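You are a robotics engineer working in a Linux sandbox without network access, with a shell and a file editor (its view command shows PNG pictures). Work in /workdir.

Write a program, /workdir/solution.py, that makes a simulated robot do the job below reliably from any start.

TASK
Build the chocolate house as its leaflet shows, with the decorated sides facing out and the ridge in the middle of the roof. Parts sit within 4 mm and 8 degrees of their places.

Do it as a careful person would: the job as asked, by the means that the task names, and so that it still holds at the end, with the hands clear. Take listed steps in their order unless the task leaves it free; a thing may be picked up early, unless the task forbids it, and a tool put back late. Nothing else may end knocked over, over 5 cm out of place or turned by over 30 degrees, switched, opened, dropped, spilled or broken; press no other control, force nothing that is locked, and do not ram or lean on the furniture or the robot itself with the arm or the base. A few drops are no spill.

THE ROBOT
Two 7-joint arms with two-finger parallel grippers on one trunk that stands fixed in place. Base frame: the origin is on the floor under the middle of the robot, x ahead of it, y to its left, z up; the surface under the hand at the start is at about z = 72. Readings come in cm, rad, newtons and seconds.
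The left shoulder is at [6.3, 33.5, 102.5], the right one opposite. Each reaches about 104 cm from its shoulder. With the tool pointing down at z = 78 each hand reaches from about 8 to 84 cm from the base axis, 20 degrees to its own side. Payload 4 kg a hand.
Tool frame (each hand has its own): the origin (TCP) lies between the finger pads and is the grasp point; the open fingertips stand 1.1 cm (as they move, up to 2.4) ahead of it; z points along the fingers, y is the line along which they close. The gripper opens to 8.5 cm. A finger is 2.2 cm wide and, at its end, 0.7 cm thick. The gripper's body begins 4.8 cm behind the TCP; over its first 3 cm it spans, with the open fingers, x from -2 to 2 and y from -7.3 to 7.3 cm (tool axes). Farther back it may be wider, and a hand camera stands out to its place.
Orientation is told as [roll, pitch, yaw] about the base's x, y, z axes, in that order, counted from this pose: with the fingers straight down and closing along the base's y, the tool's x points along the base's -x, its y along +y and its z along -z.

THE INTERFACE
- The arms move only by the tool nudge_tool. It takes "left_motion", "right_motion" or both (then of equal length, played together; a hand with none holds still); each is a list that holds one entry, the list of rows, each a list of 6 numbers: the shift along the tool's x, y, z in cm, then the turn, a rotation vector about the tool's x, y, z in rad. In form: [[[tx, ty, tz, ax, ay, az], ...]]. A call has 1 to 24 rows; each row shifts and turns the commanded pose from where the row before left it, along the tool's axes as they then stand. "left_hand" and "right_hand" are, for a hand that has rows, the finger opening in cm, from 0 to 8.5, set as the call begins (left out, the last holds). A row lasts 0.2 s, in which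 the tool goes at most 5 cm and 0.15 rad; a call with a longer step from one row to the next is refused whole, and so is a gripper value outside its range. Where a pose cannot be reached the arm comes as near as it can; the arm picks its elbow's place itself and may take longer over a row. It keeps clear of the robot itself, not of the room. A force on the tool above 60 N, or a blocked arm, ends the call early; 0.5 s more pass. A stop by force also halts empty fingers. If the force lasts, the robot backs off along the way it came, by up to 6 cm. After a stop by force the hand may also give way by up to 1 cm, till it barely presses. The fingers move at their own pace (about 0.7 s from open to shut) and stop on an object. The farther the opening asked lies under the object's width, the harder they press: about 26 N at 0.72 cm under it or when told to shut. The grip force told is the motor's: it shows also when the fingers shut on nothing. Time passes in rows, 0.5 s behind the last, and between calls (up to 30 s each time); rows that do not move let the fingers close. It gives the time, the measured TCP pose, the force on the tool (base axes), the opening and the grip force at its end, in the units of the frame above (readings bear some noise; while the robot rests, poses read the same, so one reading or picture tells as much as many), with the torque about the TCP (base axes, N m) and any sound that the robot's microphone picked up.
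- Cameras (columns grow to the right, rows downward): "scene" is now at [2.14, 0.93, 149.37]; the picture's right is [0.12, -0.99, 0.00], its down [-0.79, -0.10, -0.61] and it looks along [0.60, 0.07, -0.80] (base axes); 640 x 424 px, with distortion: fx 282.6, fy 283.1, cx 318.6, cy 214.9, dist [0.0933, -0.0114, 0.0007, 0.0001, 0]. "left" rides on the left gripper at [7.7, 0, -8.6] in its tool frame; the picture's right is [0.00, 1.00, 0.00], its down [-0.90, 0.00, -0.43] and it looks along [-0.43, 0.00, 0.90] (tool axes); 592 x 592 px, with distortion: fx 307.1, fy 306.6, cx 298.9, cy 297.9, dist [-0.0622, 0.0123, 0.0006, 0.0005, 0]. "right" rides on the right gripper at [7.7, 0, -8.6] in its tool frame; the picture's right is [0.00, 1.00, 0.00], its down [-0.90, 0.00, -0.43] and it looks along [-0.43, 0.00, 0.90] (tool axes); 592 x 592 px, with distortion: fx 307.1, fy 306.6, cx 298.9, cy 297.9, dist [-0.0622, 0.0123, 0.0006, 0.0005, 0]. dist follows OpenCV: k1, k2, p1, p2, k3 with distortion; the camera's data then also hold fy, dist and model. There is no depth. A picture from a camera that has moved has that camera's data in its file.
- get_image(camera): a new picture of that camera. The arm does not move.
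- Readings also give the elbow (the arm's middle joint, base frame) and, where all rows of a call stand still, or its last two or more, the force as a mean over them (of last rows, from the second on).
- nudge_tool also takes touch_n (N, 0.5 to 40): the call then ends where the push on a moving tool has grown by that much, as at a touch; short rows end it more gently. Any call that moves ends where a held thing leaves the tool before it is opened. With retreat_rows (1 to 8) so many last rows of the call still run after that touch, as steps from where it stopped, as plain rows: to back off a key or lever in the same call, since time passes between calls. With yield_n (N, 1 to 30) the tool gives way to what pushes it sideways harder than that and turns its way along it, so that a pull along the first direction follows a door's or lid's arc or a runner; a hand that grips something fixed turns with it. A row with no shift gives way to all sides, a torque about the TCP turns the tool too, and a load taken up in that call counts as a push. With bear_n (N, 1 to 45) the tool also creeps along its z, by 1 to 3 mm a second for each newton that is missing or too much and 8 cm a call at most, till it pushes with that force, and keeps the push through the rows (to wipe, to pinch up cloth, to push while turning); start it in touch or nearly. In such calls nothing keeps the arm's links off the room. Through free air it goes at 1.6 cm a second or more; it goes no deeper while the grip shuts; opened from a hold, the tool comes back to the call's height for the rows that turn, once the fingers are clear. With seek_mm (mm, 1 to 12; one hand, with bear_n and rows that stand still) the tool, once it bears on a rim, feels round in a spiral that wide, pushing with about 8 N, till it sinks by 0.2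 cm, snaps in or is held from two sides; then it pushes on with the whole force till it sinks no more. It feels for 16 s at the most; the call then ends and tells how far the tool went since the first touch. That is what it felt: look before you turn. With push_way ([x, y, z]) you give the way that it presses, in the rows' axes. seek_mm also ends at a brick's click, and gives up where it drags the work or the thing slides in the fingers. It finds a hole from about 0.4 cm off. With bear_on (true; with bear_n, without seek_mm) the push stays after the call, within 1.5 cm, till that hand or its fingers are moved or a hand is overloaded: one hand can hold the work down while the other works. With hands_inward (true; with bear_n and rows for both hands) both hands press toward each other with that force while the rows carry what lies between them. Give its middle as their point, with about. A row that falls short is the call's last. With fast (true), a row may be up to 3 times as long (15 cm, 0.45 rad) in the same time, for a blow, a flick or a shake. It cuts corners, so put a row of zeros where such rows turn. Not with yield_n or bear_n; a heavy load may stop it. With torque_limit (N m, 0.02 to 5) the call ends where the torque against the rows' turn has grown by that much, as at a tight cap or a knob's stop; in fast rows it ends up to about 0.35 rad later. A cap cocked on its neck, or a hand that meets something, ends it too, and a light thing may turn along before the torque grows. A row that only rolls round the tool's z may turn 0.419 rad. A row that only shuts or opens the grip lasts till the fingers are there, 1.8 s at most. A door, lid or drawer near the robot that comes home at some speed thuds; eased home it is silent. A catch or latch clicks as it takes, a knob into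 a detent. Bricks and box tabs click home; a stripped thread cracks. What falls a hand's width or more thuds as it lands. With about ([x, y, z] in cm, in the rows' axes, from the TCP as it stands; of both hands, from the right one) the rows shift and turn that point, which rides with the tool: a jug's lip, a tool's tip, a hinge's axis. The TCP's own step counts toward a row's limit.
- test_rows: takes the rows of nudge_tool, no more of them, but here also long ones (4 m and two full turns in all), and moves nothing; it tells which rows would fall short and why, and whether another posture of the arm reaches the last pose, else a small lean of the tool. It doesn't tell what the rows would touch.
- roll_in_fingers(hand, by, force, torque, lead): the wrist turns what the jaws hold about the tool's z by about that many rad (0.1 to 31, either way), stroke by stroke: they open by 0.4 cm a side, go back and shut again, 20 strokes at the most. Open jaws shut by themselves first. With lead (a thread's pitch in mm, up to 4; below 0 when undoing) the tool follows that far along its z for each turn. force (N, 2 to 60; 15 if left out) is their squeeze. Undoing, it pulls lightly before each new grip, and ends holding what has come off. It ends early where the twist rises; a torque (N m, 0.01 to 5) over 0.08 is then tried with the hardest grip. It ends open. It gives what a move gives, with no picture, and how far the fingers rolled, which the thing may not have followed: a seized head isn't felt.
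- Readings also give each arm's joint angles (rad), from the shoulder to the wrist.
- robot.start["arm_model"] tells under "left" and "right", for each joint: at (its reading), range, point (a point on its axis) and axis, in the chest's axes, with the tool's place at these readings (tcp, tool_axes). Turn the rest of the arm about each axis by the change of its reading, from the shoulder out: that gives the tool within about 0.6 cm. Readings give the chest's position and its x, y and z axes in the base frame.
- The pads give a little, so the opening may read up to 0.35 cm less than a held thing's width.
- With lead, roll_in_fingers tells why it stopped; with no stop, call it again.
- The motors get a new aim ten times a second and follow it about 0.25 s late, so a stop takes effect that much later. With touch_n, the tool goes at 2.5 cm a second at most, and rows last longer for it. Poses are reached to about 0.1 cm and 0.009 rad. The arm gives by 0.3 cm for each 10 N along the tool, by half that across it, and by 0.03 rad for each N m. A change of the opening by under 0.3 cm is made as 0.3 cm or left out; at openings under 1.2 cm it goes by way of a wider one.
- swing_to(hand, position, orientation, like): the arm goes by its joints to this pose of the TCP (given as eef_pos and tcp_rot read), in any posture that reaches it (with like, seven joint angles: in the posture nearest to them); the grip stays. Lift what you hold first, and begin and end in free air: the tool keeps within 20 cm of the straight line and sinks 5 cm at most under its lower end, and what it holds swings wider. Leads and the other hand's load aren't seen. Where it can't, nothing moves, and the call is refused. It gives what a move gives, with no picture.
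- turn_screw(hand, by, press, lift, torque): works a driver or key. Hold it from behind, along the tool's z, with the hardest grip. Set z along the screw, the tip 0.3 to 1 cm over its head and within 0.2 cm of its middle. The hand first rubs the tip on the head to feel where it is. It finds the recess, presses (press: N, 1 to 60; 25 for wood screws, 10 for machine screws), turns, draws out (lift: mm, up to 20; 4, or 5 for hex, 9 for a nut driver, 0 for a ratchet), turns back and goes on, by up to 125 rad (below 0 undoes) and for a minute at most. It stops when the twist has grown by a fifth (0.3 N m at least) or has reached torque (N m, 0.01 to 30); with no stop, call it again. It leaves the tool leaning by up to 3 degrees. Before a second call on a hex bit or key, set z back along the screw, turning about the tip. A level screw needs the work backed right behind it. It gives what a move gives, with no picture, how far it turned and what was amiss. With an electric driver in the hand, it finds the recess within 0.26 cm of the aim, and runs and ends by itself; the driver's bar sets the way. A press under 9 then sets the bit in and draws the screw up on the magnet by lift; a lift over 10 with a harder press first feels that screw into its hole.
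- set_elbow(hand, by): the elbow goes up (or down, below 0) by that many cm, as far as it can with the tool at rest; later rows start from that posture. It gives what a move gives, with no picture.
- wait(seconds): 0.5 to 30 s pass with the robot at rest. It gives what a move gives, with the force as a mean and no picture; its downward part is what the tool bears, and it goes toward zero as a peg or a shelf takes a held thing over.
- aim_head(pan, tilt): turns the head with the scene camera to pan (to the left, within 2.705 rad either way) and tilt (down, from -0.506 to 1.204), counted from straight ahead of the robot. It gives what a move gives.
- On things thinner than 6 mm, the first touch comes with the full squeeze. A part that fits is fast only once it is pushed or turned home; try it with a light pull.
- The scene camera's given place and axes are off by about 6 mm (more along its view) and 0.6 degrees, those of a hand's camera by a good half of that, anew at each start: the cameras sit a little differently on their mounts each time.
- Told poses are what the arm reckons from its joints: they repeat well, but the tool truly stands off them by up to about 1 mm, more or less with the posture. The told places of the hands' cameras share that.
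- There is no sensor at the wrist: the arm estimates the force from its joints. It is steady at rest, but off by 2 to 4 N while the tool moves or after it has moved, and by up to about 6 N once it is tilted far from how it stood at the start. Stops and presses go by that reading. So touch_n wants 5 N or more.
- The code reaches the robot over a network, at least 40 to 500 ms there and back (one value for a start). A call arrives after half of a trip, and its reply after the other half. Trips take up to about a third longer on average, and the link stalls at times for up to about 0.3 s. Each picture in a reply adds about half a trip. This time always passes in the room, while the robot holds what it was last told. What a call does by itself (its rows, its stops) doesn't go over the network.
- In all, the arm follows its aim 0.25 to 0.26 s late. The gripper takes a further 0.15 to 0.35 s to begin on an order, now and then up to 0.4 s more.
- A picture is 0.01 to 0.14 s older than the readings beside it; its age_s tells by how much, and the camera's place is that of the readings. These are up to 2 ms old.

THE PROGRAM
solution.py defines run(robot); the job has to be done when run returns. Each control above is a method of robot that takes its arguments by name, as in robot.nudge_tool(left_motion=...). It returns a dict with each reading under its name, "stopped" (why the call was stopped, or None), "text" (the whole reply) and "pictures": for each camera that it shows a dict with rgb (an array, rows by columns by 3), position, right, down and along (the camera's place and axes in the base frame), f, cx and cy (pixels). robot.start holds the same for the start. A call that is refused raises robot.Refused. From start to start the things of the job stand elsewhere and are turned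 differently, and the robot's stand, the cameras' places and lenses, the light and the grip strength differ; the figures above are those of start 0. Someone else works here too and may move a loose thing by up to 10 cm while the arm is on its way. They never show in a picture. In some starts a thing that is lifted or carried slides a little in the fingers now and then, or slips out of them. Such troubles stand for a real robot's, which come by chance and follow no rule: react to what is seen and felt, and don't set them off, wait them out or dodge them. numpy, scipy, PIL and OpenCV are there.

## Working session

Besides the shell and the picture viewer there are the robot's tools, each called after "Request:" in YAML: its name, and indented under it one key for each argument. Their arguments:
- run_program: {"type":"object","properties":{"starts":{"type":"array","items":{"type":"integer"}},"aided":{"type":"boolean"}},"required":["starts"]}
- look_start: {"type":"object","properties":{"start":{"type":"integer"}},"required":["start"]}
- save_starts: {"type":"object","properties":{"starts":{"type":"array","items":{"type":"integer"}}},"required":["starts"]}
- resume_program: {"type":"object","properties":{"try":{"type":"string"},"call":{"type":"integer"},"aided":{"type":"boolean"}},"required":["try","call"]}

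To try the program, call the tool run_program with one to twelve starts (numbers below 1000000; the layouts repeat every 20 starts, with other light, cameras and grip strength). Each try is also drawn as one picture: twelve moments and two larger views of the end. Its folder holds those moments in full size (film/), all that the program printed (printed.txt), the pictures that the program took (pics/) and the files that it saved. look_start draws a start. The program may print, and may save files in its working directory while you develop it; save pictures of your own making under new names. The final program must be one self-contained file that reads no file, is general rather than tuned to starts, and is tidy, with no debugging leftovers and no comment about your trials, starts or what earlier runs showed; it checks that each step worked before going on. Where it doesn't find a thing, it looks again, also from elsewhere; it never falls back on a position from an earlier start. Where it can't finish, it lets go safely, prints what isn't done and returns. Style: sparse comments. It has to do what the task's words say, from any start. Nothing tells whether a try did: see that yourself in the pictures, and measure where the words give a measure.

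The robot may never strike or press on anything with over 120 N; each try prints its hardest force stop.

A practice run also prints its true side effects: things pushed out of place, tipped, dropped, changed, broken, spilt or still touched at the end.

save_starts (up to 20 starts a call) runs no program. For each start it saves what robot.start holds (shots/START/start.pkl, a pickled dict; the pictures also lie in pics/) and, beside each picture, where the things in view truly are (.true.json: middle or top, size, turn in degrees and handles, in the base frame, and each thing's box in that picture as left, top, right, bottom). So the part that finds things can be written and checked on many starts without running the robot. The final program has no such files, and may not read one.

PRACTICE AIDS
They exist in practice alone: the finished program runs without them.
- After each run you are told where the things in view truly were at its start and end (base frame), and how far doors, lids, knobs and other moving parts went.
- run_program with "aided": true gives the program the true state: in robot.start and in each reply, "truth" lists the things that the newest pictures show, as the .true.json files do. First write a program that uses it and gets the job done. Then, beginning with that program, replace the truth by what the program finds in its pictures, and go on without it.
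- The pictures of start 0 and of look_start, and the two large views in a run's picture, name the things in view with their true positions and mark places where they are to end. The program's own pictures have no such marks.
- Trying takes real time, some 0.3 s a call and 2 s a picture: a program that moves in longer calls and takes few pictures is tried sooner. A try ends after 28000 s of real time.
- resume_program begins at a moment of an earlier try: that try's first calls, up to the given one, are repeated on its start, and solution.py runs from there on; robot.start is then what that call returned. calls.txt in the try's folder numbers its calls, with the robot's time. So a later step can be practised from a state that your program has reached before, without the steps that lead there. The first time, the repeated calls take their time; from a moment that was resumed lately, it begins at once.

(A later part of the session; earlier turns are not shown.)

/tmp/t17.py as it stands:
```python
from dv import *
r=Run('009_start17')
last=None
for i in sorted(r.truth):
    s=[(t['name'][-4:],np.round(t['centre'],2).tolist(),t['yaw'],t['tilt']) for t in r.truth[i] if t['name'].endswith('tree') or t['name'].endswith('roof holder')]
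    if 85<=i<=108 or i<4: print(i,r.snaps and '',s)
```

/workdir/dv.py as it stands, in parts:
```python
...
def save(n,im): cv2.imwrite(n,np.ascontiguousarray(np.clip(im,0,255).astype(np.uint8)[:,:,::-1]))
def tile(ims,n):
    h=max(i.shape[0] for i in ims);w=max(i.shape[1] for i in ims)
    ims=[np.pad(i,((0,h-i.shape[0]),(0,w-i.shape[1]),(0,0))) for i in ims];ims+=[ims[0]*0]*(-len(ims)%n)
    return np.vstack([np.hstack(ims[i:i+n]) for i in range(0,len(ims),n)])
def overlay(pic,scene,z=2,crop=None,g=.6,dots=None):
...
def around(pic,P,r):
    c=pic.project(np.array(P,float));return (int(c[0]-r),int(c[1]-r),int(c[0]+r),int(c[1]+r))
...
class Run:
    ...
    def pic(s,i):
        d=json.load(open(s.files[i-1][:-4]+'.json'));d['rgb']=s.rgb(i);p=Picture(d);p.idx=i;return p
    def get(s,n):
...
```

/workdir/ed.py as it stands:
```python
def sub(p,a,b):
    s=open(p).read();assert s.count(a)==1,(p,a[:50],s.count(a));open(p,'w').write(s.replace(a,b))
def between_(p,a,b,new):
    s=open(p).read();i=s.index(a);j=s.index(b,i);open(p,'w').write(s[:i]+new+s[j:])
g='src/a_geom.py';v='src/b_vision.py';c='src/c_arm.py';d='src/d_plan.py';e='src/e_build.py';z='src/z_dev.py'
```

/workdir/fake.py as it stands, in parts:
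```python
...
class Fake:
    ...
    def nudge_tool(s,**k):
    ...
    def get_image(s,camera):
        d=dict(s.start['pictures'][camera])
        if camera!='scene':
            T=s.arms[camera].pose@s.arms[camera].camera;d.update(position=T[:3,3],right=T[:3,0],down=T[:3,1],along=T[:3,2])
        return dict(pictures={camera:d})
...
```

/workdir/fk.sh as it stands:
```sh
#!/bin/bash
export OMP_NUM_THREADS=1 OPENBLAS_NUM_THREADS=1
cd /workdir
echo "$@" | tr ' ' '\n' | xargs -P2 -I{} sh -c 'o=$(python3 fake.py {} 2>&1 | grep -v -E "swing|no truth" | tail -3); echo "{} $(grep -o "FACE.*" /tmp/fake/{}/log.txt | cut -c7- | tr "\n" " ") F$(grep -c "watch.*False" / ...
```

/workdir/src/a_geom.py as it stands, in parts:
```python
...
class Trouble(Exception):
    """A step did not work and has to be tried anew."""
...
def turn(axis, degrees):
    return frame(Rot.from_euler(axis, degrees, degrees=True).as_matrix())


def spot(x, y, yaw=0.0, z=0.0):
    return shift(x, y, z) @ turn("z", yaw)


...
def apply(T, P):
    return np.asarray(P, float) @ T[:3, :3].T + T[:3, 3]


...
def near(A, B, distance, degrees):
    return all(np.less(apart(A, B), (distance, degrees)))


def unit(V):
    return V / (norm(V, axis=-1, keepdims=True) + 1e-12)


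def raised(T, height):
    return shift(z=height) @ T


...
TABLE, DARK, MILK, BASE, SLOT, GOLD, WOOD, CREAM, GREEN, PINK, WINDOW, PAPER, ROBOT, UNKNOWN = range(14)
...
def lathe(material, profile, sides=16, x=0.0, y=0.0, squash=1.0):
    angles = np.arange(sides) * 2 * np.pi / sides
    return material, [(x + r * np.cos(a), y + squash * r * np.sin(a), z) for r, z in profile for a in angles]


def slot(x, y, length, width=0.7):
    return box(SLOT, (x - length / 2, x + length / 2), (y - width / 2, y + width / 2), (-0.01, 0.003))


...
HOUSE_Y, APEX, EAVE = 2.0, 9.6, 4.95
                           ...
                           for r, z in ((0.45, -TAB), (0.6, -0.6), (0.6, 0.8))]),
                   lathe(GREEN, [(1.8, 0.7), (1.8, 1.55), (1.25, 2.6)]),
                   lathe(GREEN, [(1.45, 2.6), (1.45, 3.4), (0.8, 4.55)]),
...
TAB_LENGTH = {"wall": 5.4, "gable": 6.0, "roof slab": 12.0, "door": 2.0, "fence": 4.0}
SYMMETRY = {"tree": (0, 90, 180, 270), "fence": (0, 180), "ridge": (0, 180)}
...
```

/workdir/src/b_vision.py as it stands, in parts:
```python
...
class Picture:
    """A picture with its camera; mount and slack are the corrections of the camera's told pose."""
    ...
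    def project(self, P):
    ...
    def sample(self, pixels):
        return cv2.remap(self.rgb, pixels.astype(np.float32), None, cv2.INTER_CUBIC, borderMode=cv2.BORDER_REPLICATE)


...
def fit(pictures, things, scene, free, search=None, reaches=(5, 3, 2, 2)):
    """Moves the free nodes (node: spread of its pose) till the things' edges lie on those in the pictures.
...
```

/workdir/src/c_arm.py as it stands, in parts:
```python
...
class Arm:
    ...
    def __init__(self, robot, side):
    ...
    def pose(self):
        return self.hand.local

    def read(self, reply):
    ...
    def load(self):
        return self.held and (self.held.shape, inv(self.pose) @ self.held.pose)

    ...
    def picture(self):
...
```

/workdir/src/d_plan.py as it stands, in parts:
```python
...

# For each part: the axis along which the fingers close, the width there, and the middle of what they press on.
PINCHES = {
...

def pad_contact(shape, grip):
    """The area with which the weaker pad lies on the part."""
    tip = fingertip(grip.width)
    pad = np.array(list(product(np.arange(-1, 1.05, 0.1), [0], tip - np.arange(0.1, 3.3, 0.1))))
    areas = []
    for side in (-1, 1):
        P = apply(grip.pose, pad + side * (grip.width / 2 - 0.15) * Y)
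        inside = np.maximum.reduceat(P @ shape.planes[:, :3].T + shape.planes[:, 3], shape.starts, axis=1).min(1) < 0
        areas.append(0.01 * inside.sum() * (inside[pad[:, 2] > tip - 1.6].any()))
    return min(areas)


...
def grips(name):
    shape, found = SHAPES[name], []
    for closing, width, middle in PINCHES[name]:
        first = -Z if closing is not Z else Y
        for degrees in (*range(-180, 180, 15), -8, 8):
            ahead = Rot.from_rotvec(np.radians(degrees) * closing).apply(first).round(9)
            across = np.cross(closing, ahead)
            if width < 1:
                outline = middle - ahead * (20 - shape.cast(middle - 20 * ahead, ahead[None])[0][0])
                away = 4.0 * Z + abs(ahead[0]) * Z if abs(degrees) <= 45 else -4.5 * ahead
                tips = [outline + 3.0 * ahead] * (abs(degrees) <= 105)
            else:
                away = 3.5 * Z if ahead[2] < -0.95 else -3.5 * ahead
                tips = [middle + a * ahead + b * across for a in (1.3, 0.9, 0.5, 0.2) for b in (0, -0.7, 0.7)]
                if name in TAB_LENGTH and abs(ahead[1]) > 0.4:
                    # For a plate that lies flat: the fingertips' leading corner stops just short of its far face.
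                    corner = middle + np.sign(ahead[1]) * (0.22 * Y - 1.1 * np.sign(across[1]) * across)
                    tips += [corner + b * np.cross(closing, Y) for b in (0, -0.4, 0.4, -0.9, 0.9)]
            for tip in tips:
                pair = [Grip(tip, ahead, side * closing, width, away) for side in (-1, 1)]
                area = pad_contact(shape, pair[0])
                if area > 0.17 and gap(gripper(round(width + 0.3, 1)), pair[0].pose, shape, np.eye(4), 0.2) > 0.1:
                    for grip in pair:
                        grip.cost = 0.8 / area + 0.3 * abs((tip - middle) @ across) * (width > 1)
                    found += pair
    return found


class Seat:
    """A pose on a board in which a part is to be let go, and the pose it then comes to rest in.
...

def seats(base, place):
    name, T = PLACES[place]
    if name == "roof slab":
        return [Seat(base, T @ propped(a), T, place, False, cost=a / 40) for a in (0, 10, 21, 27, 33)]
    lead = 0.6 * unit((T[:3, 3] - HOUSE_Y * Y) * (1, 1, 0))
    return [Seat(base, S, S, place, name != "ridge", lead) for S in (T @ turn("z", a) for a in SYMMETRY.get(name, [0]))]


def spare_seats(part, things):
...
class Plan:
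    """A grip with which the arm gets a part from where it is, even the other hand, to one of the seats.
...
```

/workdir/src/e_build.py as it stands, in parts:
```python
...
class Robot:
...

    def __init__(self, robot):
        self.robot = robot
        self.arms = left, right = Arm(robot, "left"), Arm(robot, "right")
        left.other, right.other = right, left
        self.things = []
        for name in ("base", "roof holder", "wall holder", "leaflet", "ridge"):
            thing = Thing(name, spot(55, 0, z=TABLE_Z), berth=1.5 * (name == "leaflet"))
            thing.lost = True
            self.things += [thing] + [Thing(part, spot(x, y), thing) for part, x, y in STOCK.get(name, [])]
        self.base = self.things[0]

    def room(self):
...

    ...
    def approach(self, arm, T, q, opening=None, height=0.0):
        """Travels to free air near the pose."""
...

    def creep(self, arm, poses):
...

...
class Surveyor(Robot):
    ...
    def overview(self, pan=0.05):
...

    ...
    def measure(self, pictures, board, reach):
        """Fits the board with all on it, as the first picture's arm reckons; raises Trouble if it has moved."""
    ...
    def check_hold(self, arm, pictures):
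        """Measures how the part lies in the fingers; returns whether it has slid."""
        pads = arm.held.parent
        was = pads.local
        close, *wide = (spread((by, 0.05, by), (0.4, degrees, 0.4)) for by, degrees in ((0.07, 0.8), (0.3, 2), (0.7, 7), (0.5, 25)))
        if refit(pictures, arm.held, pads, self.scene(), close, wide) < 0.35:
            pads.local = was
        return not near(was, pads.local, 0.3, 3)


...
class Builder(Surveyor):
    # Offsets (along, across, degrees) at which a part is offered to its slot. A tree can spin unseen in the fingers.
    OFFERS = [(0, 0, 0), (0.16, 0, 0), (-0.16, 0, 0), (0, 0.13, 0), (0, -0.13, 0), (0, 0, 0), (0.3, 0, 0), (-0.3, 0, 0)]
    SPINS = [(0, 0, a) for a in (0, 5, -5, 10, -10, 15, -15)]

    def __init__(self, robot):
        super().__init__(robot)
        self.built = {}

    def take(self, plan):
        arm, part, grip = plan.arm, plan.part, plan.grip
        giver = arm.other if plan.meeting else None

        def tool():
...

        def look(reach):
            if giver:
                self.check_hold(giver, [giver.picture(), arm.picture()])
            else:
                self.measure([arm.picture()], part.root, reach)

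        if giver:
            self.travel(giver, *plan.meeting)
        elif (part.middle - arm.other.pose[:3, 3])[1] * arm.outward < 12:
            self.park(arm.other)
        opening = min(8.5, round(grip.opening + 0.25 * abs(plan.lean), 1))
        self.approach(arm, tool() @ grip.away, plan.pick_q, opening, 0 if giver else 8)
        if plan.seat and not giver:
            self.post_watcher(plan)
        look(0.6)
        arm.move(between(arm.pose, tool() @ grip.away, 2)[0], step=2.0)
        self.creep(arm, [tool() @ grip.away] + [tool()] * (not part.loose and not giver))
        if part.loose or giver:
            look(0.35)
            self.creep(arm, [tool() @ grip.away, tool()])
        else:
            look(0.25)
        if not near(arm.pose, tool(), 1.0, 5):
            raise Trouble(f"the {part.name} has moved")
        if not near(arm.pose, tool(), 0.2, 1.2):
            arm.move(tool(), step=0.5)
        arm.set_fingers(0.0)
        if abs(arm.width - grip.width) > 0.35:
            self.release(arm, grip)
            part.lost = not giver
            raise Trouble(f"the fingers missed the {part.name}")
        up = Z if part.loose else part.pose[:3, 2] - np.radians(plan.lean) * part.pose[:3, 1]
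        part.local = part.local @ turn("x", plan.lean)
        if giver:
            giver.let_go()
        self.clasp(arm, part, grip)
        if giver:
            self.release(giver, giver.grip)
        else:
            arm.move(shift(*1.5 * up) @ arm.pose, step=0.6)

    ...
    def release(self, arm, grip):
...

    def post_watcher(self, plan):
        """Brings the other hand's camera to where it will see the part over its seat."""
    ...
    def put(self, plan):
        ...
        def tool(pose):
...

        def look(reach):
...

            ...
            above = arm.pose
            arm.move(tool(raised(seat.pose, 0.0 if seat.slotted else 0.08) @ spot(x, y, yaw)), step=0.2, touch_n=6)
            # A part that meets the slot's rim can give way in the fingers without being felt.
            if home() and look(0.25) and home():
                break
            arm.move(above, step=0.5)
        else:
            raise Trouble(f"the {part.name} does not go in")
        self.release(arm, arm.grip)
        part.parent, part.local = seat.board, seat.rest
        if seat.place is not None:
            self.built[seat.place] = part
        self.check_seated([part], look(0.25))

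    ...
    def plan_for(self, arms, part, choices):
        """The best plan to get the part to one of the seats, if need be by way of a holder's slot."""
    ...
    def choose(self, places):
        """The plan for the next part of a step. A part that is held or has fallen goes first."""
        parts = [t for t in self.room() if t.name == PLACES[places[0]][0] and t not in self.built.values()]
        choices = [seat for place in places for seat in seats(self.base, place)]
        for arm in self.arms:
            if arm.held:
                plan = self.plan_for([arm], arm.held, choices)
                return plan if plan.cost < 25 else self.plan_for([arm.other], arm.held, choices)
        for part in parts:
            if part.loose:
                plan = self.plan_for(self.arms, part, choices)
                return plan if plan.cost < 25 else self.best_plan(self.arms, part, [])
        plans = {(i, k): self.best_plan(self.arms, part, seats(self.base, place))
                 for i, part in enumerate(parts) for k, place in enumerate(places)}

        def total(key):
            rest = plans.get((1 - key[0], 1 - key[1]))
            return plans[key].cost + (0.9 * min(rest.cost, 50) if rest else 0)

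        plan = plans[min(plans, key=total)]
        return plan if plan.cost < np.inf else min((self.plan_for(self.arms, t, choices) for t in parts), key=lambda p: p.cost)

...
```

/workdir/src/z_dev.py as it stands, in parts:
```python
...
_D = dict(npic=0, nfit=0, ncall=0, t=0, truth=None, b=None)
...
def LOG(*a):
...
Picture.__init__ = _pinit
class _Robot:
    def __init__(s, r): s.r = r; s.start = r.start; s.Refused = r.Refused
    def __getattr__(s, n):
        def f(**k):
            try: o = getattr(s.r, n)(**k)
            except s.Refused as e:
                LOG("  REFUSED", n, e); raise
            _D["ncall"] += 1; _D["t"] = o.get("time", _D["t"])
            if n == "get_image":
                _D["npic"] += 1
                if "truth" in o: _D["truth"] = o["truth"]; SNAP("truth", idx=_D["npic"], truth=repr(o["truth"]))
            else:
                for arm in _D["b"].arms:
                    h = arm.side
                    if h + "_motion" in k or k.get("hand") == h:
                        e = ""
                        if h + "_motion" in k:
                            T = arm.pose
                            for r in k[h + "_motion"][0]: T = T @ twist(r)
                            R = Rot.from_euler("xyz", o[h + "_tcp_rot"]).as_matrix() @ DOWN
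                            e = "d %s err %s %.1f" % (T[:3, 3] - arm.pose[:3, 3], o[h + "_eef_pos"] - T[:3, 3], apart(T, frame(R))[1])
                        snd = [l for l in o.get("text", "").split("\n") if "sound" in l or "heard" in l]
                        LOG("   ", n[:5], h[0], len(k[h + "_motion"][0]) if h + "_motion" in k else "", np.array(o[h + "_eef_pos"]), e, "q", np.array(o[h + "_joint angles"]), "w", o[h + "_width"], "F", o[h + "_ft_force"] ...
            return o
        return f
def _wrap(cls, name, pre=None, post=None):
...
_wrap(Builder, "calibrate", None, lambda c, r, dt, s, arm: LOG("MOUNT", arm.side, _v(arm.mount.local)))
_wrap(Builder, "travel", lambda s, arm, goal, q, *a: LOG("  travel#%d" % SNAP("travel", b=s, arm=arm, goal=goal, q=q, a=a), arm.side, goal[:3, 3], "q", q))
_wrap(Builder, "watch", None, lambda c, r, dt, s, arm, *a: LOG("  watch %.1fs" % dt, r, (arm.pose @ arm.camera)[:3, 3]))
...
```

```bash
cd /workdir && echo "PP=$PYTHONPATH"; cp /tmp/t17.py t17.py; python3 t17.py
```

```text
1  [('tree', [35.7, 22.4, 76.4], -109.0, 0), ('tree', [34.7, 30.9, 76.4], -109.0, 0), ('lder', [45.4, 24.6, 72.8], -109.0, 0)]
2  [('tree', [35.7, 22.4, 76.4], -109.0, 0), ('tree', [34.7, 30.9, 76.4], -109.0, 0), ('lder', [45.4, 24.6, 72.8], -109.0, 0)]
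3  [('tree', [35.7, 22.4, 76.4], -109.0, 0), ('tree', [34.7, 30.9, 76.4], -109.0, 0), ('lder', [45.4, 24.6, 72.8], -109.0, 0)]
85  [('tree', [35.7, 22.4, 76.4], -109.0, 0), ('tree', [34.7, 30.9, 76.4], -109.0, 0), ('lder', [45.4, 24.6, 72.8], -109.0, 0)]
86  [('tree', [35.7, 22.4, 76.4], -109.0, 0), ('tree', [34.7, 30.9, 76.4], -109.0, 0), ('lder', [45.4, 24.6, 72.8], -109.0, 0)]
87  [('tree', [35.7, 22.4, 76.4], -109.0, 0), ('tree', [34.7, 30.9, 76.4], -109.0, 0), ('lder', [45.4, 24.6, 72.8], -109.0, 0)]
88  [('tree', [35.7, 22.4, 76.4], -109.0, 0), ('tree', [34.7, 30.9, 76.4], -109.0, 0), ('lder', [45.4, 24.6, 72.8], -109.0, 0)]
89  [('tree', [35.7, 22.4, 76.4], -109.0, 0), ('tree', [34.7, 30.9, 76.4], -109.0, 0), ('lder', [45.4, 24.6, 72.8], -109.0, 0)]
90  [('tree', [35.7, 22.4, 76.4], -109.0, 0), ('tree', [34.7, 30.9, 76.4], -109.0, 0), ('lder', [45.4, 24.6, 72.8], -109.0, 0)]
91  [('tree', [35.7, 22.4, 76.4], -109.0, 0), ('tree', [34.7, 30.9, 76.4], -109.0, 0), ('lder', [45.4, 24.6, 72.8], -109.0, 0)]
92  [('tree', [35.7, 22.4, 76.4], -109.0, 0), ('tree', [34.7, 30.9, 76.4], -109.0, 0), ('lder', [45.4, 24.6, 72.8], -109.0, 0)]
93  [('tree', [35.7, 22.4, 76.4], -109.0, 0), ('tree', [34.7, 30.9, 76.4], -109.0, 0), ('lder', [45.4, 24.6, 72.8], -109.0, 0)]
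94  [('tree', [35.7, 22.4, 76.4], -109.0, 0), ('tree', [34.7, 30.9, 76.4], -109.0, 0), ('lder', [45.4, 24.6, 72.8], -109.0, 0)]
95  [('tree', [46.5, 8.1, 80.5], -15.0, 1), ('tree', [34.7, 30.9, 76.4], -109.0, 0), ('lder', [45.4, 24.6, 72.8], -109.0, 0)]
96  [('tree', [46.5, 8.1, 80.5], -15.0, 1), ('tree', [34.7, 30.9, 76.4], -109.0, 0), ('lder', [45.4, 24.6, 72.8], -109.0, 0)]
97  [('tree', [49.5, 5.9, 77.8], -15.0, 0), ('tree', [34.7, 30.9, 76.4], -109.0, 0), ('lder', [45.4, 24.6, 72.8], -109.0, 0)]
98  [('tree', [49.5, 5.9, 77.8], -15.0, 0), ('tree', [34.7, 30.9, 76.4], -109.0, 0), ('lder', [45.4, 24.6, 72.8], -109.0, 0)]
99  [('tree', [49.5, 5.8, 77.8], -16.0, 0), ('tree', [34.7, 30.9, 76.4], -109.0, 0), ('lder', [45.4, 24.6, 72.8], -109.0, 0)]
100  [('tree', [49.5, 5.8, 77.7], -16.0, 0), ('tree', [34.7, 30.9, 76.4], -109.0, 0), ('lder', [45.4, 24.6, 72.8], -109.0, 0)]
101  [('tree', [49.5, 5.8, 76.6], -11.0, 1), ('tree', [34.7, 30.9, 76.4], -109.0, 0), ('lder', [45.4, 24.6, 72.8], -109.0, 0)]
102  [('tree', [49.5, 5.8, 76.6], -11.0, 1), ('tree', [34.7, 30.9, 76.4], -109.0, 0), ('lder', [45.4, 24.6, 72.8], -109.0, 0)]
103  [('tree', [49.5, 5.8, 76.4], -10.0, 0), ('tree', [34.7, 30.9, 76.4], -109.0, 0), ('lder', [45.4, 24.6, 72.8], -109.0, 0)]
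104  [('tree', [49.5, 5.8, 76.4], -10.0, 0), ('tree', [34.7, 30.9, 76.4], -109.0, 0), ('lder', [45.4, 24.6, 72.8], -109.0, 0)]
105  [('tree', [49.5, 5.8, 76.4], -10.0, 0), ('tree', [34.7, 30.9, 76.4], -109.0, 0), ('lder', [45.4, 24.6, 72.8], -109.0, 0)]
106  [('tree', [49.5, 5.8, 76.4], -10.0, 0), ('tree', [34.7, 30.9, 76.4], -109.0, 0), ('lder', [45.4, 24.6, 72.8], -109.0, 0)]
107  [('tree', [49.5, 5.8, 76.4], -10.0, 0), ('tree', [43.1, -11.4, 80.6], 178.0, 0), ('lder', [45.4, 24.6, 72.8], -109.0, 0)]
108  [('tree', [49.5, 5.8, 76.4], -10.0, 0), ('tree', [43.1, -11.4, 80.6], 178.0, 0), ('lder', [45.4, 24.6, 72.8], -109.0, 0)]
```

```bash
cd /workdir && cat > t17.py <<'E'
from dv import *
r=Run('009_start17')
ims=[]
for i,P in ((94,(35.7,22.4,76.4)),(97,(49.5,5.9,77.8)),(98,(49.5,5.9,77.8)),(103,(49.5,5.8,76.4)),(104,(49.5,5.8,76.4)),(106,(34.7,30.9,76.4))):
    p=r.pic(i);d=norm(p.pose[:3,3]-P);R=int(4.2*307/d)
    ims.append(cv2.resize(overlay(p,None,3,around(p,P,R),.6),(440,440),interpolation=cv2.INTER_AREA))
save('v/a.png',tile(ims,3))
E
python3 t17.py
```

```text
(no output)
```

View /workdir/v/a.png

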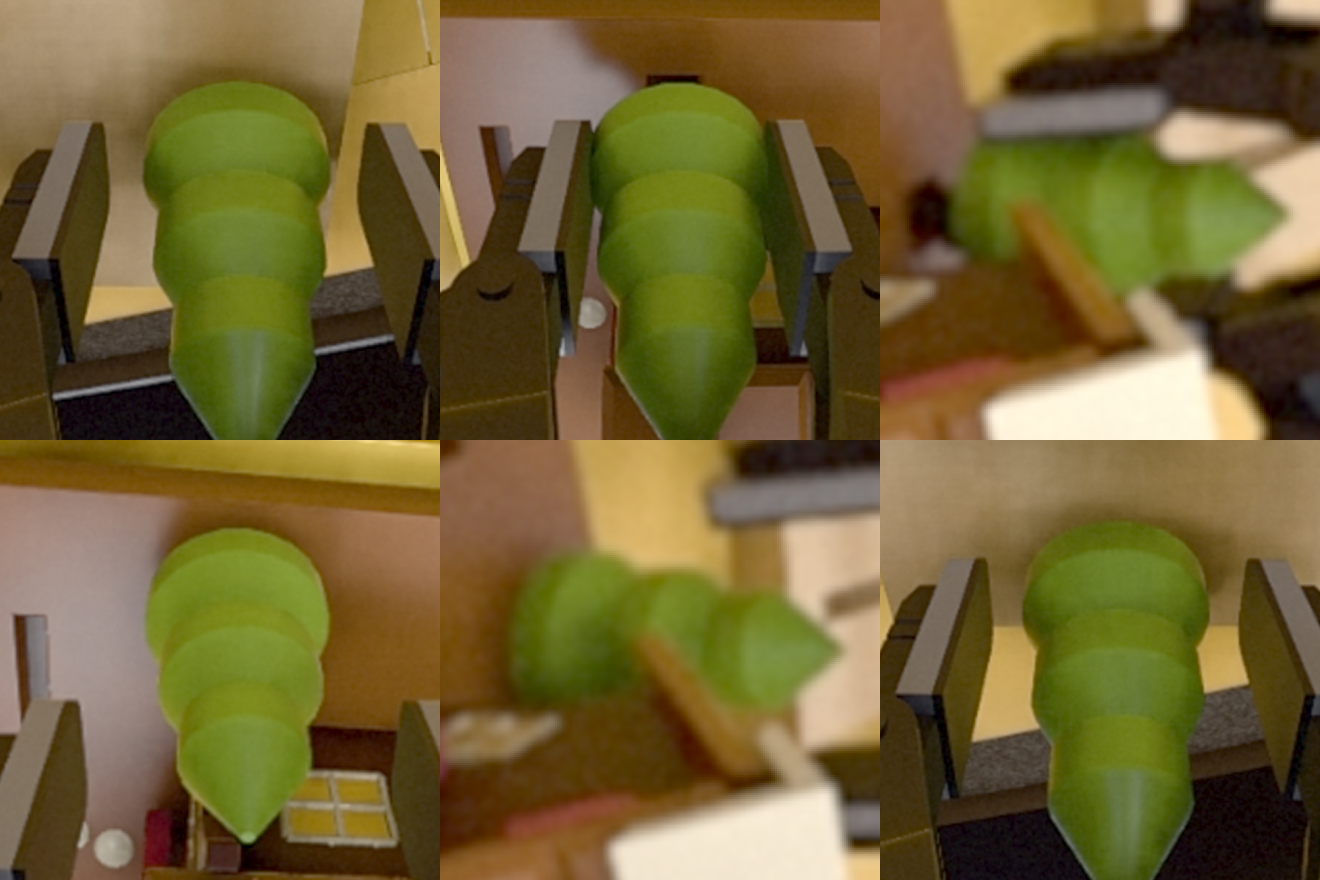

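```bash
cd /workdir && cat > t18.py <<'E'
from dv import *
import re
acc=[]
for name in ['009_start17','009_start12','009_start13','009_start18','009_start19','009_start14','009_start15']:
    r=Run(name)
    L=open(r.dir+'/log.txt').read().split('\n')
    for i,l in enumerate(L):
        if 'TAKE#' in l and ' tree ' in l:
            fits=[]
            for m in L[i:]:
                if 'PUT#' in m: break
                if ' fit#' in m: fits.append(int(re.search(r'fit#(\d+)',m).group(1)))
            k=r.get(fits[-1]);k.pop('call');fit(**k);p=k['pictures'][0]
            t=min([t for t in k['things'] if t.name=='tree'],key=lambda t:norm(t.middle-p.pose[:3,3]))
            c=apply(inv(t.pose),p.pose[:3,3]);a0=np.degrees(np.arctan2(c[1],c[0]))
            A=np.arange(-62,62.1,1.0)+round(a0/90)*90;R=np.arange(1.6,2.0,0.005)
            P=apply(t.pose,np.stack([R[None]*np.cos(np.radians(A))[:,None],R[None]*np.sin(np.radians(A))[:,None],0.7+0*R[None]*A[:,None]],-1))
            v=p.sample(p.project(P));s=v[...,0]-v[...,1]*.3+v[...,2]*.5
            gq=gaussian_filter1d(s,6,axis=1,order=1);e=R[gq.argmax(1)]
            e=e-np.polyval(np.polyfit(A-A.mean(),e,4),A-A.mean());acc.append(e)
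A=np.radians(np.arange(-62,62.1,1.0));e=np.median(acc,0)
for n in range(8,42,2): print(n,'%.4f %.4f'%(2*np.mean(e*np.cos(n*A)),2*np.mean(e*np.sin(n*A))),end=' | ')
print();print((e*1000).round().astype(int))
E
python3 t18.py
```

```text
8 -0.0020 0.0001 | 10 -0.0005 -0.0017 | 12 -0.0035 -0.0036 | 14 0.0004 -0.0017 | 16 0.0048 0.0060 | 18 0.0019 0.0071 | 20 0.0010 -0.0029 | 22 0.0016 -0.0059 | 24 -0.0034 0.0023 | 26 -0.0043 0.0028 | 28 0.0025 -0.0030 | 30 0.0015 0.0008 | 32 -0.0069 0.0062 | 34 -0.0042 0.0014 | 36 0.0051 -0.0020 | 38 0.0017 0.0025 | 40 -0.0059 0.0037 | 
[ -9  -7   0   0  -3  -6 -14  -4   2   3   3  24  13 -17  10  11 -14 -76   5  20  28  32  25  25  30  23  17   9  14   2  11   4 -17  -8  -2   3  23  -1 -12  -3  10  37  41  14
  12  17  22  25  -5  -9  -2   3   3   9  -4   5  13   8  -3  -3  -4 -10  -3   1  -1  -1  13  18  12   2  -5 -35 -11   7   6   9  -2  -3   2   2  -5  18  20   7   8  32  16  17
  15   1  24  27  10   3 -17   3  -1 -44  -1   1  11  -1   5  12 -15 -45 -24  -1  52  38   8   4  47  20   1 -23 -63 -17 -37  -6  11  -1  -5  -4  -4]
```

```bash
cd /workdir && sed -n 243,250p runs/009_start17/calls.txt | cut -c1-150; cat > solution.py <<'E'
import numpy as np
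from scipy.spatial.transform import Rotation as Rot
DOWN = np.diag([-1.0, 1.0, -1.0])
def run(robot):
    print(sorted(robot.start))
    S = {}
    def nudge(**k):
        S.update(robot.nudge_tool(**k)); return S
    def R(): return Rot.from_euler("xyz", S["left_tcp_rot"]).as_matrix() @ DOWN
    def move(p, Rn, n, **k):
        v = Rot.from_matrix(R().T @ Rn).as_rotvec(); d = R().T @ (np.array(p) - S["left_eef_pos"])
        nudge(left_motion=[[np.r_[Rot.from_rotvec(-v * i / n).apply(d), v].__truediv__(n).tolist() for i in range(n)]], **k)
    def tree():
        t = [t for t in robot.get_image(camera="left")["truth"] if t["name"].endswith("tree")]
        return min(t, key=lambda t: np.linalg.norm(np.array(t["centre"]) - S["left_eef_pos"]))
    nudge(left_motion=[[[0] * 6]])
    p0, R0 = np.array(S["left_eef_pos"]), R()
    c = p0 + 1.85 * R0[:, 2]
    def about(a, up=0):
        Z = Rot.from_euler("z", a, degrees=True).as_matrix()
        return c + Z @ (p0 - c) + (0, 0, up), Z @ R0
    for a in (0, 4, 8, 11, 15, 19, 23):
        move(*about(a), 6)
        y0 = tree()["yaw"]
        nudge(left_motion=[[[0] * 6] * 4], left_hand=0); w = [S["left_width"]]
        y1 = tree()["yaw"]
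        move(*about(a, 1.5), 3)
        for k in range(2):
            move(*about(a + 40, 5), 6); move(*about(a, 1.5), 6); w.append(S["left_width"])
        t = tree()
        print(a, "yaw", y0, y1, t["yaw"], "tilt", t["tilt"], "w", w, S["left_grip_force"])
        b = a - (t["yaw"] + 109)
        move(*about(b, 1.2), 3)
        move(*about(b, 0), 6, touch_n=6)
        if S["left_eef_pos"][2] > p0[2] + 0.4:
            print("not in"); return
        nudge(left_motion=[[[0] * 6] * 4], left_hand=5)
E
```

```text
243 460.2 s nudge_tool
244 464.1 s nudge_tool
245 464.4 s get_image
246 467.0 s nudge_tool
247 468.3 s nudge_tool
248 469.8 s nudge_tool
249 473.5 s nudge_tool
250 473.7 s get_image
```

Request:
resume_program:
  try: "009_start17"
  call: 245
  aided: true

```text
start 17: the program ran to its end; ended at 603 s after 92 calls; force stops 0; side effects: none; picture: runs/010_start17/film.png
truly, at the start (base frame, cm): chocolate house base middle [50.7, -2.8, 72.8], turned -99.0 degrees; chocolate gable middle [63.1, -29.3, 78.0], turned -98.0 degrees; chocolate gable middle [56.1, -28.3, 78.0], turned -98.0 degrees; chocolate wall middle [49.2, -27.3, 75.6], turned -98.0 degrees; chocolate wall middle [42.3, -26.3, 75.6], turned -98.0 degrees; chocolate door middle [42.5, 20.5, 75.3], turned -109.0 degrees; chocolate tree middle [35.7, 22.4, 76.4], turned -109.0 degrees; chocolate tree middle [34.7, 30.9, 76.4], turned -109.0 degrees; chocolate fence middle [45.1, 28.1, 74.7], turned -109.0 degrees; chocolate fence middle [40.2, 29.8, 74.7], turned -109.0 degrees; chocolate roof slab middle [56.0, 20.9, 76.2], turned -109.0 degrees; chocolate roof slab middle [49.9, 23.0, 76.2], turned -109.0 degrees; chocolate ridge middle [34.1, 0.4, 74.2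], turned 3.0 degrees; roof holder middle [45.4, 24.6, 72.8], turned -109.0 degrees; wall holder middle [52.7, -27.8, 72.8], turned -98.0 degrees; chocolate house leaflet middle [76.4, 21.9, 85.3], turned -81.0 degrees
truly, at the end (base frame, cm): chocolate house base middle [50.7, -2.8, 72.8], turned -99.0 degrees; chocolate gable middle [57.3, -3.8, 78.0], turned 81.0 degrees; chocolate gable middle [48.0, -2.4, 78.0], turned -99.0 degrees; chocolate wall middle [52.0, -7.2, 75.6], turned -9.0 degrees; chocolate door middle [46.9, -2.2, 75.3], turned -99.0 degrees; chocolate tree middle [35.6, 22.4, 76.4], turned -109.0 degrees; chocolate tree middle [34.7, 31.0, 76.4], turned -109.0 degrees; chocolate fence middle [45.1, 28.1, 74.7], turned -109.0 degrees; chocolate fence middle [40.2, 29.8, 74.7], turned -109.0 degrees; chocolate roof slab middle [53.1, -0.5, 80.7], turned 171.0 degrees; chocolate roof slab middle [52.3, -5.6, 80.7], turned -9.0 degrees; chocolate ridge middle [52.7, -3.1, 84.8], turned 81.0 degrees; roof holder middle [45.4, 24.6, 72.8], turned -109.0 degrees; wall holder middle [52.7, -27.8, 72.8], turned -98.0 degrees; wide stock bag middle [42.0, 56.0, 76.0], turned 86.0 degrees; chocolate house leaflet middle [76.4, 21.9, 85.3], turned -81.0 degrees
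['arm_model', 'chest axes', 'chest position', 'head pan, tilt', 'left_eef_pos', 'left_elbow', 'left_ft_force', 'left_ft_torque', 'left_grip_force', 'left_joint angles', 'left_tcp_rot', 'left_width', 'pictures', 'right_eef_pos', 'right_elbow', 'right_ft_force', 'right_ft_torque', 'right_grip_force', 'right_joint angles', 'right_tcp_rot', 'right_width', 'stopped', 'taken', 'text', 'time', 'truth']
0 yaw -109.0 -109.0 -115.0 tilt 0 w [3.52, 3.52, 3.49] 30.1
4 yaw -109.0 -109.0 -109.0 tilt 1 w [3.52, 3.52, 3.52] 29.7
8 yaw -110.0 -110.0 -110.0 tilt 0 w [3.49, 3.49, 3.49] 30.1
11 yaw -109.0 -109.0 -109.0 tilt 0 w [3.49, 3.49, 3.49] 29.9
15 yaw -110.0 -110.0 -110.0 tilt 1 w [3.52, 3.52, 3.52] 29.1
19 yaw -109.0 -109.0 -109.0 tilt 1 w [3.52, 3.52, 3.52] 30.0
23 yaw -109.0 -109.0 -108.0 tilt 0 w [3.52, 3.52, 3.52] 29.5
```

```bash
cd /workdir && sed -i 's/for a in (0, 4, 8, 11, 15, 19, 23)/for a in (9.5, 0, 18, 27, 13, 6)/; s/    print(sorted(robot.start))//' solution.py && sed -i 's/for k in range(2):/for k in range(3):/' solution.py
```

```text
(no output)
```

Request:
resume_program:
  try: "009_start17"
  call: 245
  aided: true

```text
start 17: the program ran to its end; ended at 607 s after 91 calls; force stops 0; side effects: none; picture: runs/011_start17/film.png
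truly, at the start (base frame, cm): chocolate house base middle [50.7, -2.8, 72.8], turned -99.0 degrees; chocolate gable middle [63.1, -29.3, 78.0], turned -98.0 degrees; chocolate gable middle [56.1, -28.3, 78.0], turned -98.0 degrees; chocolate wall middle [49.2, -27.3, 75.6], turned -98.0 degrees; chocolate wall middle [42.3, -26.3, 75.6], turned -98.0 degrees; chocolate door middle [42.5, 20.5, 75.3], turned -109.0 degrees; chocolate tree middle [35.7, 22.4, 76.4], turned -109.0 degrees; chocolate tree middle [34.7, 30.9, 76.4], turned -109.0 degrees; chocolate fence middle [45.1, 28.1, 74.7], turned -109.0 degrees; chocolate fence middle [40.2, 29.8, 74.7], turned -109.0 degrees; chocolate roof slab middle [56.0, 20.9, 76.2], turned -109.0 degrees; chocolate roof slab middle [49.9, 23.0, 76.2], turned -109.0 degrees; chocolate ridge middle [34.1, 0.4, 74.2], turned 3.0 degrees; roof holder middle [45.4, 24.6, 72.8], turned -109.0 degrees; wall holder middle [52.7, -27.8, 72.8], turned -98.0 degrees; chocolate house leaflet middle [76.4, 21.9, 85.3], turned -81.0 degrees
truly, at the end (base frame, cm): chocolate house base middle [50.7, -2.8, 72.8], turned -99.0 degrees; chocolate gable middle [57.3, -3.8, 78.0], turned 81.0 degrees; chocolate gable middle [48.0, -2.4, 78.0], turned -99.0 degrees; chocolate wall middle [52.0, -7.2, 75.6], turned -9.0 degrees; chocolate door middle [46.9, -2.2, 75.3], turned -99.0 degrees; chocolate tree middle [35.6, 22.5, 76.4], turned -109.0 degrees; chocolate tree middle [34.6, 31.0, 76.4], turned -109.0 degrees; chocolate fence middle [45.0, 28.1, 74.7], turned -109.0 degrees; chocolate fence middle [40.1, 29.8, 74.7], turned -109.0 degrees; chocolate roof slab middle [53.1, -0.5, 80.7], turned 171.0 degrees; chocolate roof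 slab middle [52.3, -5.6, 80.7], turned -9.0 degrees; chocolate ridge middle [52.7, -3.1, 84.8], turned 81.0 degrees; roof holder middle [45.3, 24.6, 72.8], turned -109.0 degrees; wall holder middle [52.7, -27.8, 72.8], turned -98.0 degrees; wide stock bag middle [42.0, 56.0, 76.0], turned 86.0 degrees; chocolate house leaflet middle [76.4, 21.9, 85.3], turned -81.0 degrees
9.5 yaw -109.0 -109.0 -109.0 tilt 0 w [3.49, 3.49, 3.49, 3.49] 30.3
0 yaw -109.0 -109.0 -109.0 tilt 0 w [3.52, 3.52, 3.52, 3.52] 29.8
18 yaw -109.0 -110.0 -113.0 tilt 0 w [3.52, 3.52, 3.52, 3.52] 30.0
27 yaw -109.0 -109.0 -108.0 tilt 0 w [3.49, 3.49, 3.49, 3.49] 29.6
13 yaw -109.0 -110.0 -109.0 tilt 1 w [3.52, 3.52, 3.52, 3.52] 30.1
6 yaw -110.0 -110.0 -110.0 tilt 1 w [3.49, 3.49, 3.49, 3.49] 29.7
```

```bash
cd /workdir && cat > t19.py <<'E'
from dv import *
ims=[]
for i in (0,4,7,14,16,19):
    st=pickle.load(open(f'shots/{i}/start.pkl','rb'));p=Picture(st['pictures']['scene'])
    X_,Y_=np.meshgrid(np.arange(105,15,-.25),np.arange(70,-60,-.25),indexing='ij')
    im=p.sample(p.project(np.stack([X_,Y_,72+0*X_],-1))).copy()
    for x in range(20,105,10): im[int((105-x)*4),::6]=(255,0,0)
    for y in range(-50,70,10): im[::6,int((70-y)*4)]=(255,0,0) if y else (0,0,255)
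    ims.append(im)
save('v/a.png',tile(ims,3))
E
python3 t19.py; grep -h -B3 "slipped" runs/00[5-9]*/log.txt | sed -E 's/ q \[[^]]*\]//; s/ +/ /g' | cut -c1-170
```

```text
[157 292s] travel#230 right [ 61.91 -16.16 81.62]
[158 294s] nudge r 3 [46.39 5.29 81.51] d [ 0.83 -3.4 2.5 ] err [-0.07 -0.04 -0.06] 0.2 w 2.75 F [1.2, 2.1, 1.5] 
[159 297s] nudge r 24 [56.68 -4.58 84.94] d [ 15.99 -17.98 8.11] err [-5.7 8.11 -4.68] 80.5 w 0.0 F [0.0, 0.5, 1.6] stopped in row 13 (right hand): the held thing left th
[159 297s] TROUBLE in travel the door slipped out of the fingers
```

View /workdir/v/a.png

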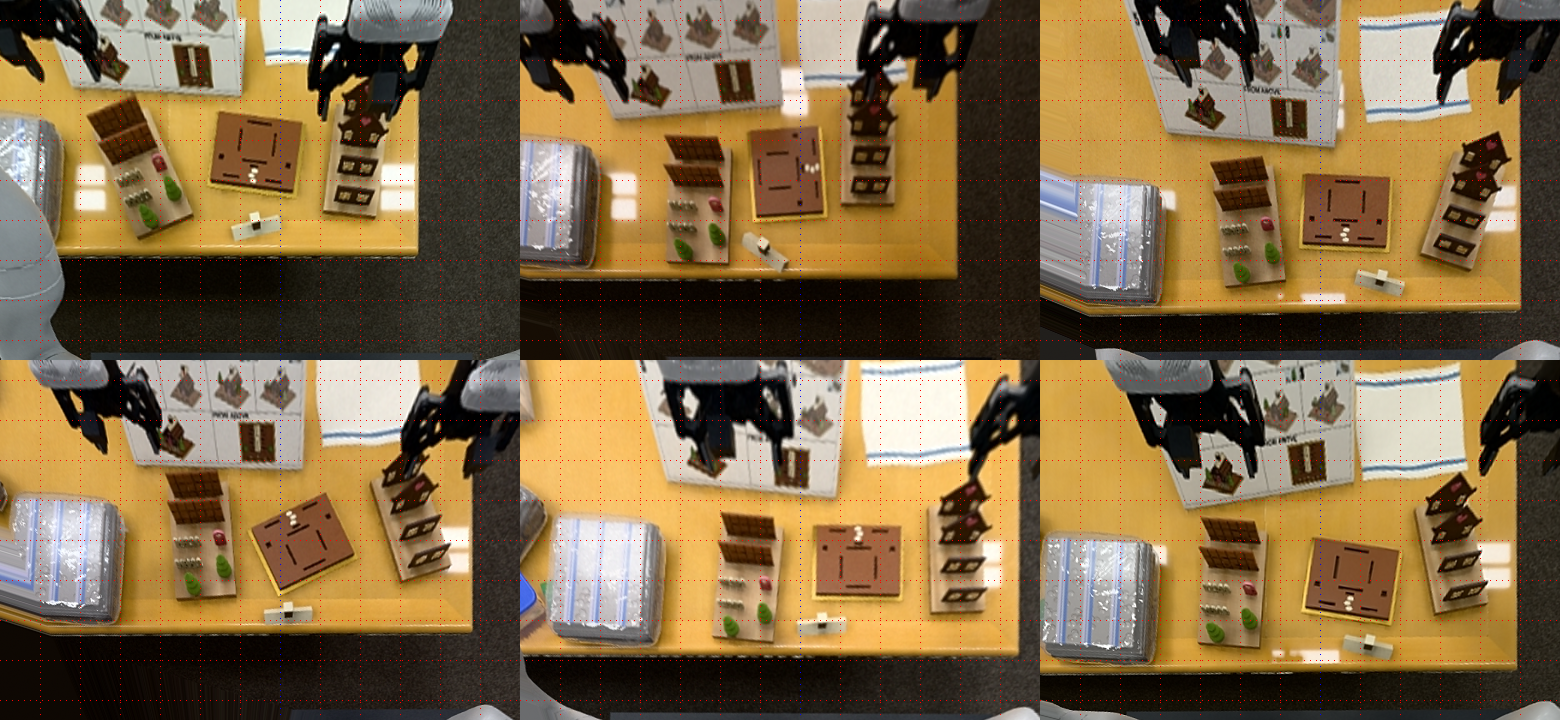

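```bash
cd /workdir && cp -r src src_v2 && cat > /tmp/e1.py <<'E'
from ed import *
sub(g,'''                   lathe(GREEN, [(1.8, 0.7), (1.8, 1.55), (1.25, 2.6)]),''','''                   lathe(GREEN, [(1.8, 0.7), (1.8, 1.55), (1.25, 2.6)], 20),''')
between_(d,'# For each part: the axis','def pad_contact','''# For each part: the axis along which the fingers close, the width there, the middle of what they press on, and a cost.
# A tree's rim has twenty sides; it spins in the fingers unless they lie on its flats.
PINCHES = {
    "wall": [(Y, 0.6, (0, 0, 2.0), 0), (Z, 5.7, (0, 0, 2.05), 0)],
    "gable": [(Y, 0.6, (0, 0, 4.0), 0), (X, 6.0, (0, 0, -0.4), 0)],
    "door": [(X, 2.8, (0, 0, 2.1), 0), (Y, 0.6, (0, 0, 2.0), 1.5)],
    "roof slab": [(Y, 0.6, (0, 0, 2.0), 0), (Z, 6.9, (0, 0, 2.65), 0)],
    "ridge": [(X, 2.2, (0, 0, 4.0), 0), (Y, 2.2, (0, 0, 4.0), 0)],
    "tree": [(turn("z", yaw)[:3, 0], 3.55, (0, 0, 1.2), 0) for yaw in (9, 99)],
    "fence": [(X, 6.2, (0, 0, 1.3), 0), (Y, 0.6, (0, 0, 1.0), 1.5)],
}


''')
sub(d,'for closing, width, middle in PINCHES[name]:','for closing, width, middle, cost in PINCHES[name]:')
sub(d,'''                tips = [outline + 3.0 * ahead] * (abs(degrees) <= 105)''','''                tips = [outline + (1.4 if cost else 3.0) * ahead] * (abs(degrees) <= 105)''')
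sub(d,'grip.cost = 0.8 / area','grip.cost = cost + 0.8 / area')
sub(d,'''    lead = 0.6 * unit((T[:3, 3] - HOUSE_Y * Y) * (1, 1, 0))
    return [Seat(base, S, S, place, name != "ridge", lead) for S in (T @ turn("z", a) for a in SYMMETRY.get(name, [0]))]
''','''    lead = 0.6 * unit((T[:3, 3] - HOUSE_Y * Y) * (1, 1, 0))
    return [Seat(base, S @ turn("x", lean), S, place, name != "ridge", lead, abs(lean) / 2)
            for S in (T @ turn("z", a) for a in SYMMETRY.get(name, [0])) for lean in (leans if name in TAB_LENGTH else [0])]
''')
sub(d,'def seats(base, place):','def seats(base, place, leans=(0,)):')
sub(e,'(0.4, degrees, 0.4)','(0.05, degrees, 0.05)')
between_(e,'    # Offsets (along','    def __init__(self, robot):\n        super().__init__(robot)\n        self.built','''    # Offsets (along, across, degrees) at which a part is offered to its slot. A tree can spin unseen in the fingers.
    OFFERS = [(0, 0, 0), (0.16, 0, 0), (-0.16, 0, 0), (0, 0.13, 0), (0, -0.13, 0), (0, 0, 0), (0.3, 0, 0), (-0.3, 0, 0)]
    SPINS = [(0, 0, 0), (0, 0, 0), (0, 0, 4), (0, 0, -4), (0.1, 0, 0), (-0.1, 0, 0), (0, 0.1, 0), (0, -0.1, 0), (0, 0, 8), (0, 0, -8)]

''')
between_(e,'''        def look(reach):
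            pictures = [arm.picture(), arm.other.picture() if plan''','''        self.release(arm, arm.grip)
        part.parent, part.local = seat.board''','''        def look(reach):
            pictures = [arm.picture(), arm.other.picture() if plan.watched else self.overview()]
            self.measure(pictures, seat.board, reach)
            return pictures

        def check_grip(reach):
            if self.check_hold(arm, look(reach)) and Plan(arm, part, [seat], self.room()).cost == np.inf:
                raise Trouble(f"the {part.name} has slid in the fingers")

        def home():
            sunk = apply(part.pose, part.shape.centre)[2] - apply(seat.pose, part.shape.centre)[2] < 0.35
            return sunk and (part.name == "tree" or near(part.pose, seat.pose, 0.6, 4.5))

        def offer(offset):
            for _ in range(3):
                check_grip(0.25)
                close = near(part.pose, seat.hover @ offset, 0.3, 1.5)
                arm.move(tool(seat.hover @ offset), step=0.5)
                if close:
                    break
            above, inside = arm.pose, False
            try:
                arm.move(tool(raised(seat.pose, 0.0 if seat.slotted else 0.08) @ offset), step=0.2, touch_n=6)
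                # A part that meets the slot's rim can give way in the fingers without being felt.
                if home():
                    self.check_hold(arm, look(0.25))
                    inside = home()
            finally:
                if not inside:
                    arm.move(above, step=0.5)
            return inside

        self.approach(arm, tool(seat.entry), plan.put_q, height=2.5)
        if not plan.watched:
            self.post_watcher(plan)
        check_grip(0.6)
        self.creep(arm, [tool(seat.entry), tool(seat.hover)])
        if not any(offer(spot(*offset)) for offset in (self.SPINS if part.name == "tree" else self.OFFERS)):
            if part.name == "tree":
                part.local = part.local @ turn("z", 18)
            raise Trouble(f"the {part.name} does not go in")
''')
sub(e,'''                plan = self.plan_for([arm], arm.held, choices)
''','''                choices = [seat for place in places for seat in seats(self.base, place, (0, -3.5, 3.5))]
                plan = self.plan_for([arm], arm.held, choices)
''')
sub(z,'''            try: o = getattr(s.r, n)(**k)
''','''            try: o = _maybe_drop(s, n, k) or getattr(s.r, n)(**k)
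''')
sub(z,'class _Robot:','''DROP_P = {}
_rng = np.random.default_rng(); _dropped = set()
def _maybe_drop(s, n, k):
    if n != "nudge_tool" or not _D.get("trav"): return None
    arm = _D["trav"]; key = arm.side + "_motion"
    if not arm.held or key not in k or len(k[key][0]) < 6 or arm.held in _dropped or "touch_n" in k: return None
    _dropped.add(arm.held)
    if _rng.random() >= DROP_P.get(arm.held.name, 0): return None
    rows = k[key][0]; i = int(_rng.integers(1, len(rows) - 1))
    s.r.nudge_tool(**{key: [rows[:i]]}); s.r.nudge_tool(**{key: [rows[i:i + 3]], arm.side + "_hand": min(8.5, arm.width + 2.5)})
    o = s.r.nudge_tool(**{key: [[[0] * 6] * 4], arm.side + "_hand": 0}); _D["ncall"] += 2
    o["stopped"] = "DEV DROP"; print("[%d] DROP" % _D["ncall"], arm.held.name, end="; ")
    return o
class _Robot:''')
sub(z,'''_wrap(Builder, "travel", lambda s, arm, goal, q, *a: LOG(''','''_wrap(Builder, "travel", lambda s, arm, goal, q, *a: _D.update(trav=arm) or LOG(''')
sub(z,'''arm.side, goal[:3, 3], "q", q))''','''arm.side, goal[:3, 3], "q", q), lambda *a, **k: _D.update(trav=None))''')
E
cp /tmp/e1.py e1.py && python3 e1.py && ./mk.sh && cat mk.sh && ./fk.sh 14 15 16 17
```

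```text
1784 solution.py
#!/bin/bash
cd /workdir
if [ "$1" = final ]; then cat src/[a-g]*.py > solution.py; else cat src/[a-g]*.py src/z_dev.py > solution.py; fi
python3 -m py_compile solution.py && wc -l solution.py
14 .86 .77 .63 .50 .79 .96 .62 .73 .78 .24 .21 .66  F1 DEV built 12 calls 363 pics 134 sim 0s real 47s cpu 46s
15 .63 .77 .88 .64 .19 .50 .79 .81 .64 .89 .52 .24  F1 DEV built 12 calls 362 pics 134 sim 0s real 50s cpu 49s
17 .89 .89 .67 .56 .89 .92 .53 .31 .39 .44 .51 .52  F0 unreach left [ 34.99   8.75 103.38] [[ 0.55 -0.13 -0.12  2.16 -0.05  0.6  -3.05]]
DEV built 12 calls 357 pics 134 sim 0s real 39s cpu 39s
16 .88 .78 .61 .74 .79 .89 .64 .43 .30 .03 .69 .86  F2 DEV built 12 calls 366 pics 134 sim 0s real 61s cpu 61s
```

```bash
cd /workdir && sed -i 's/^DROP_P = .*/DROP_P = {"wall": .35, "gable": .35, "door": .4, "roof slab": .35, "ridge": .6, "tree": .4, "fence": .4}/' src/z_dev.py && ./mk.sh
```

```text
1784 solution.py
```

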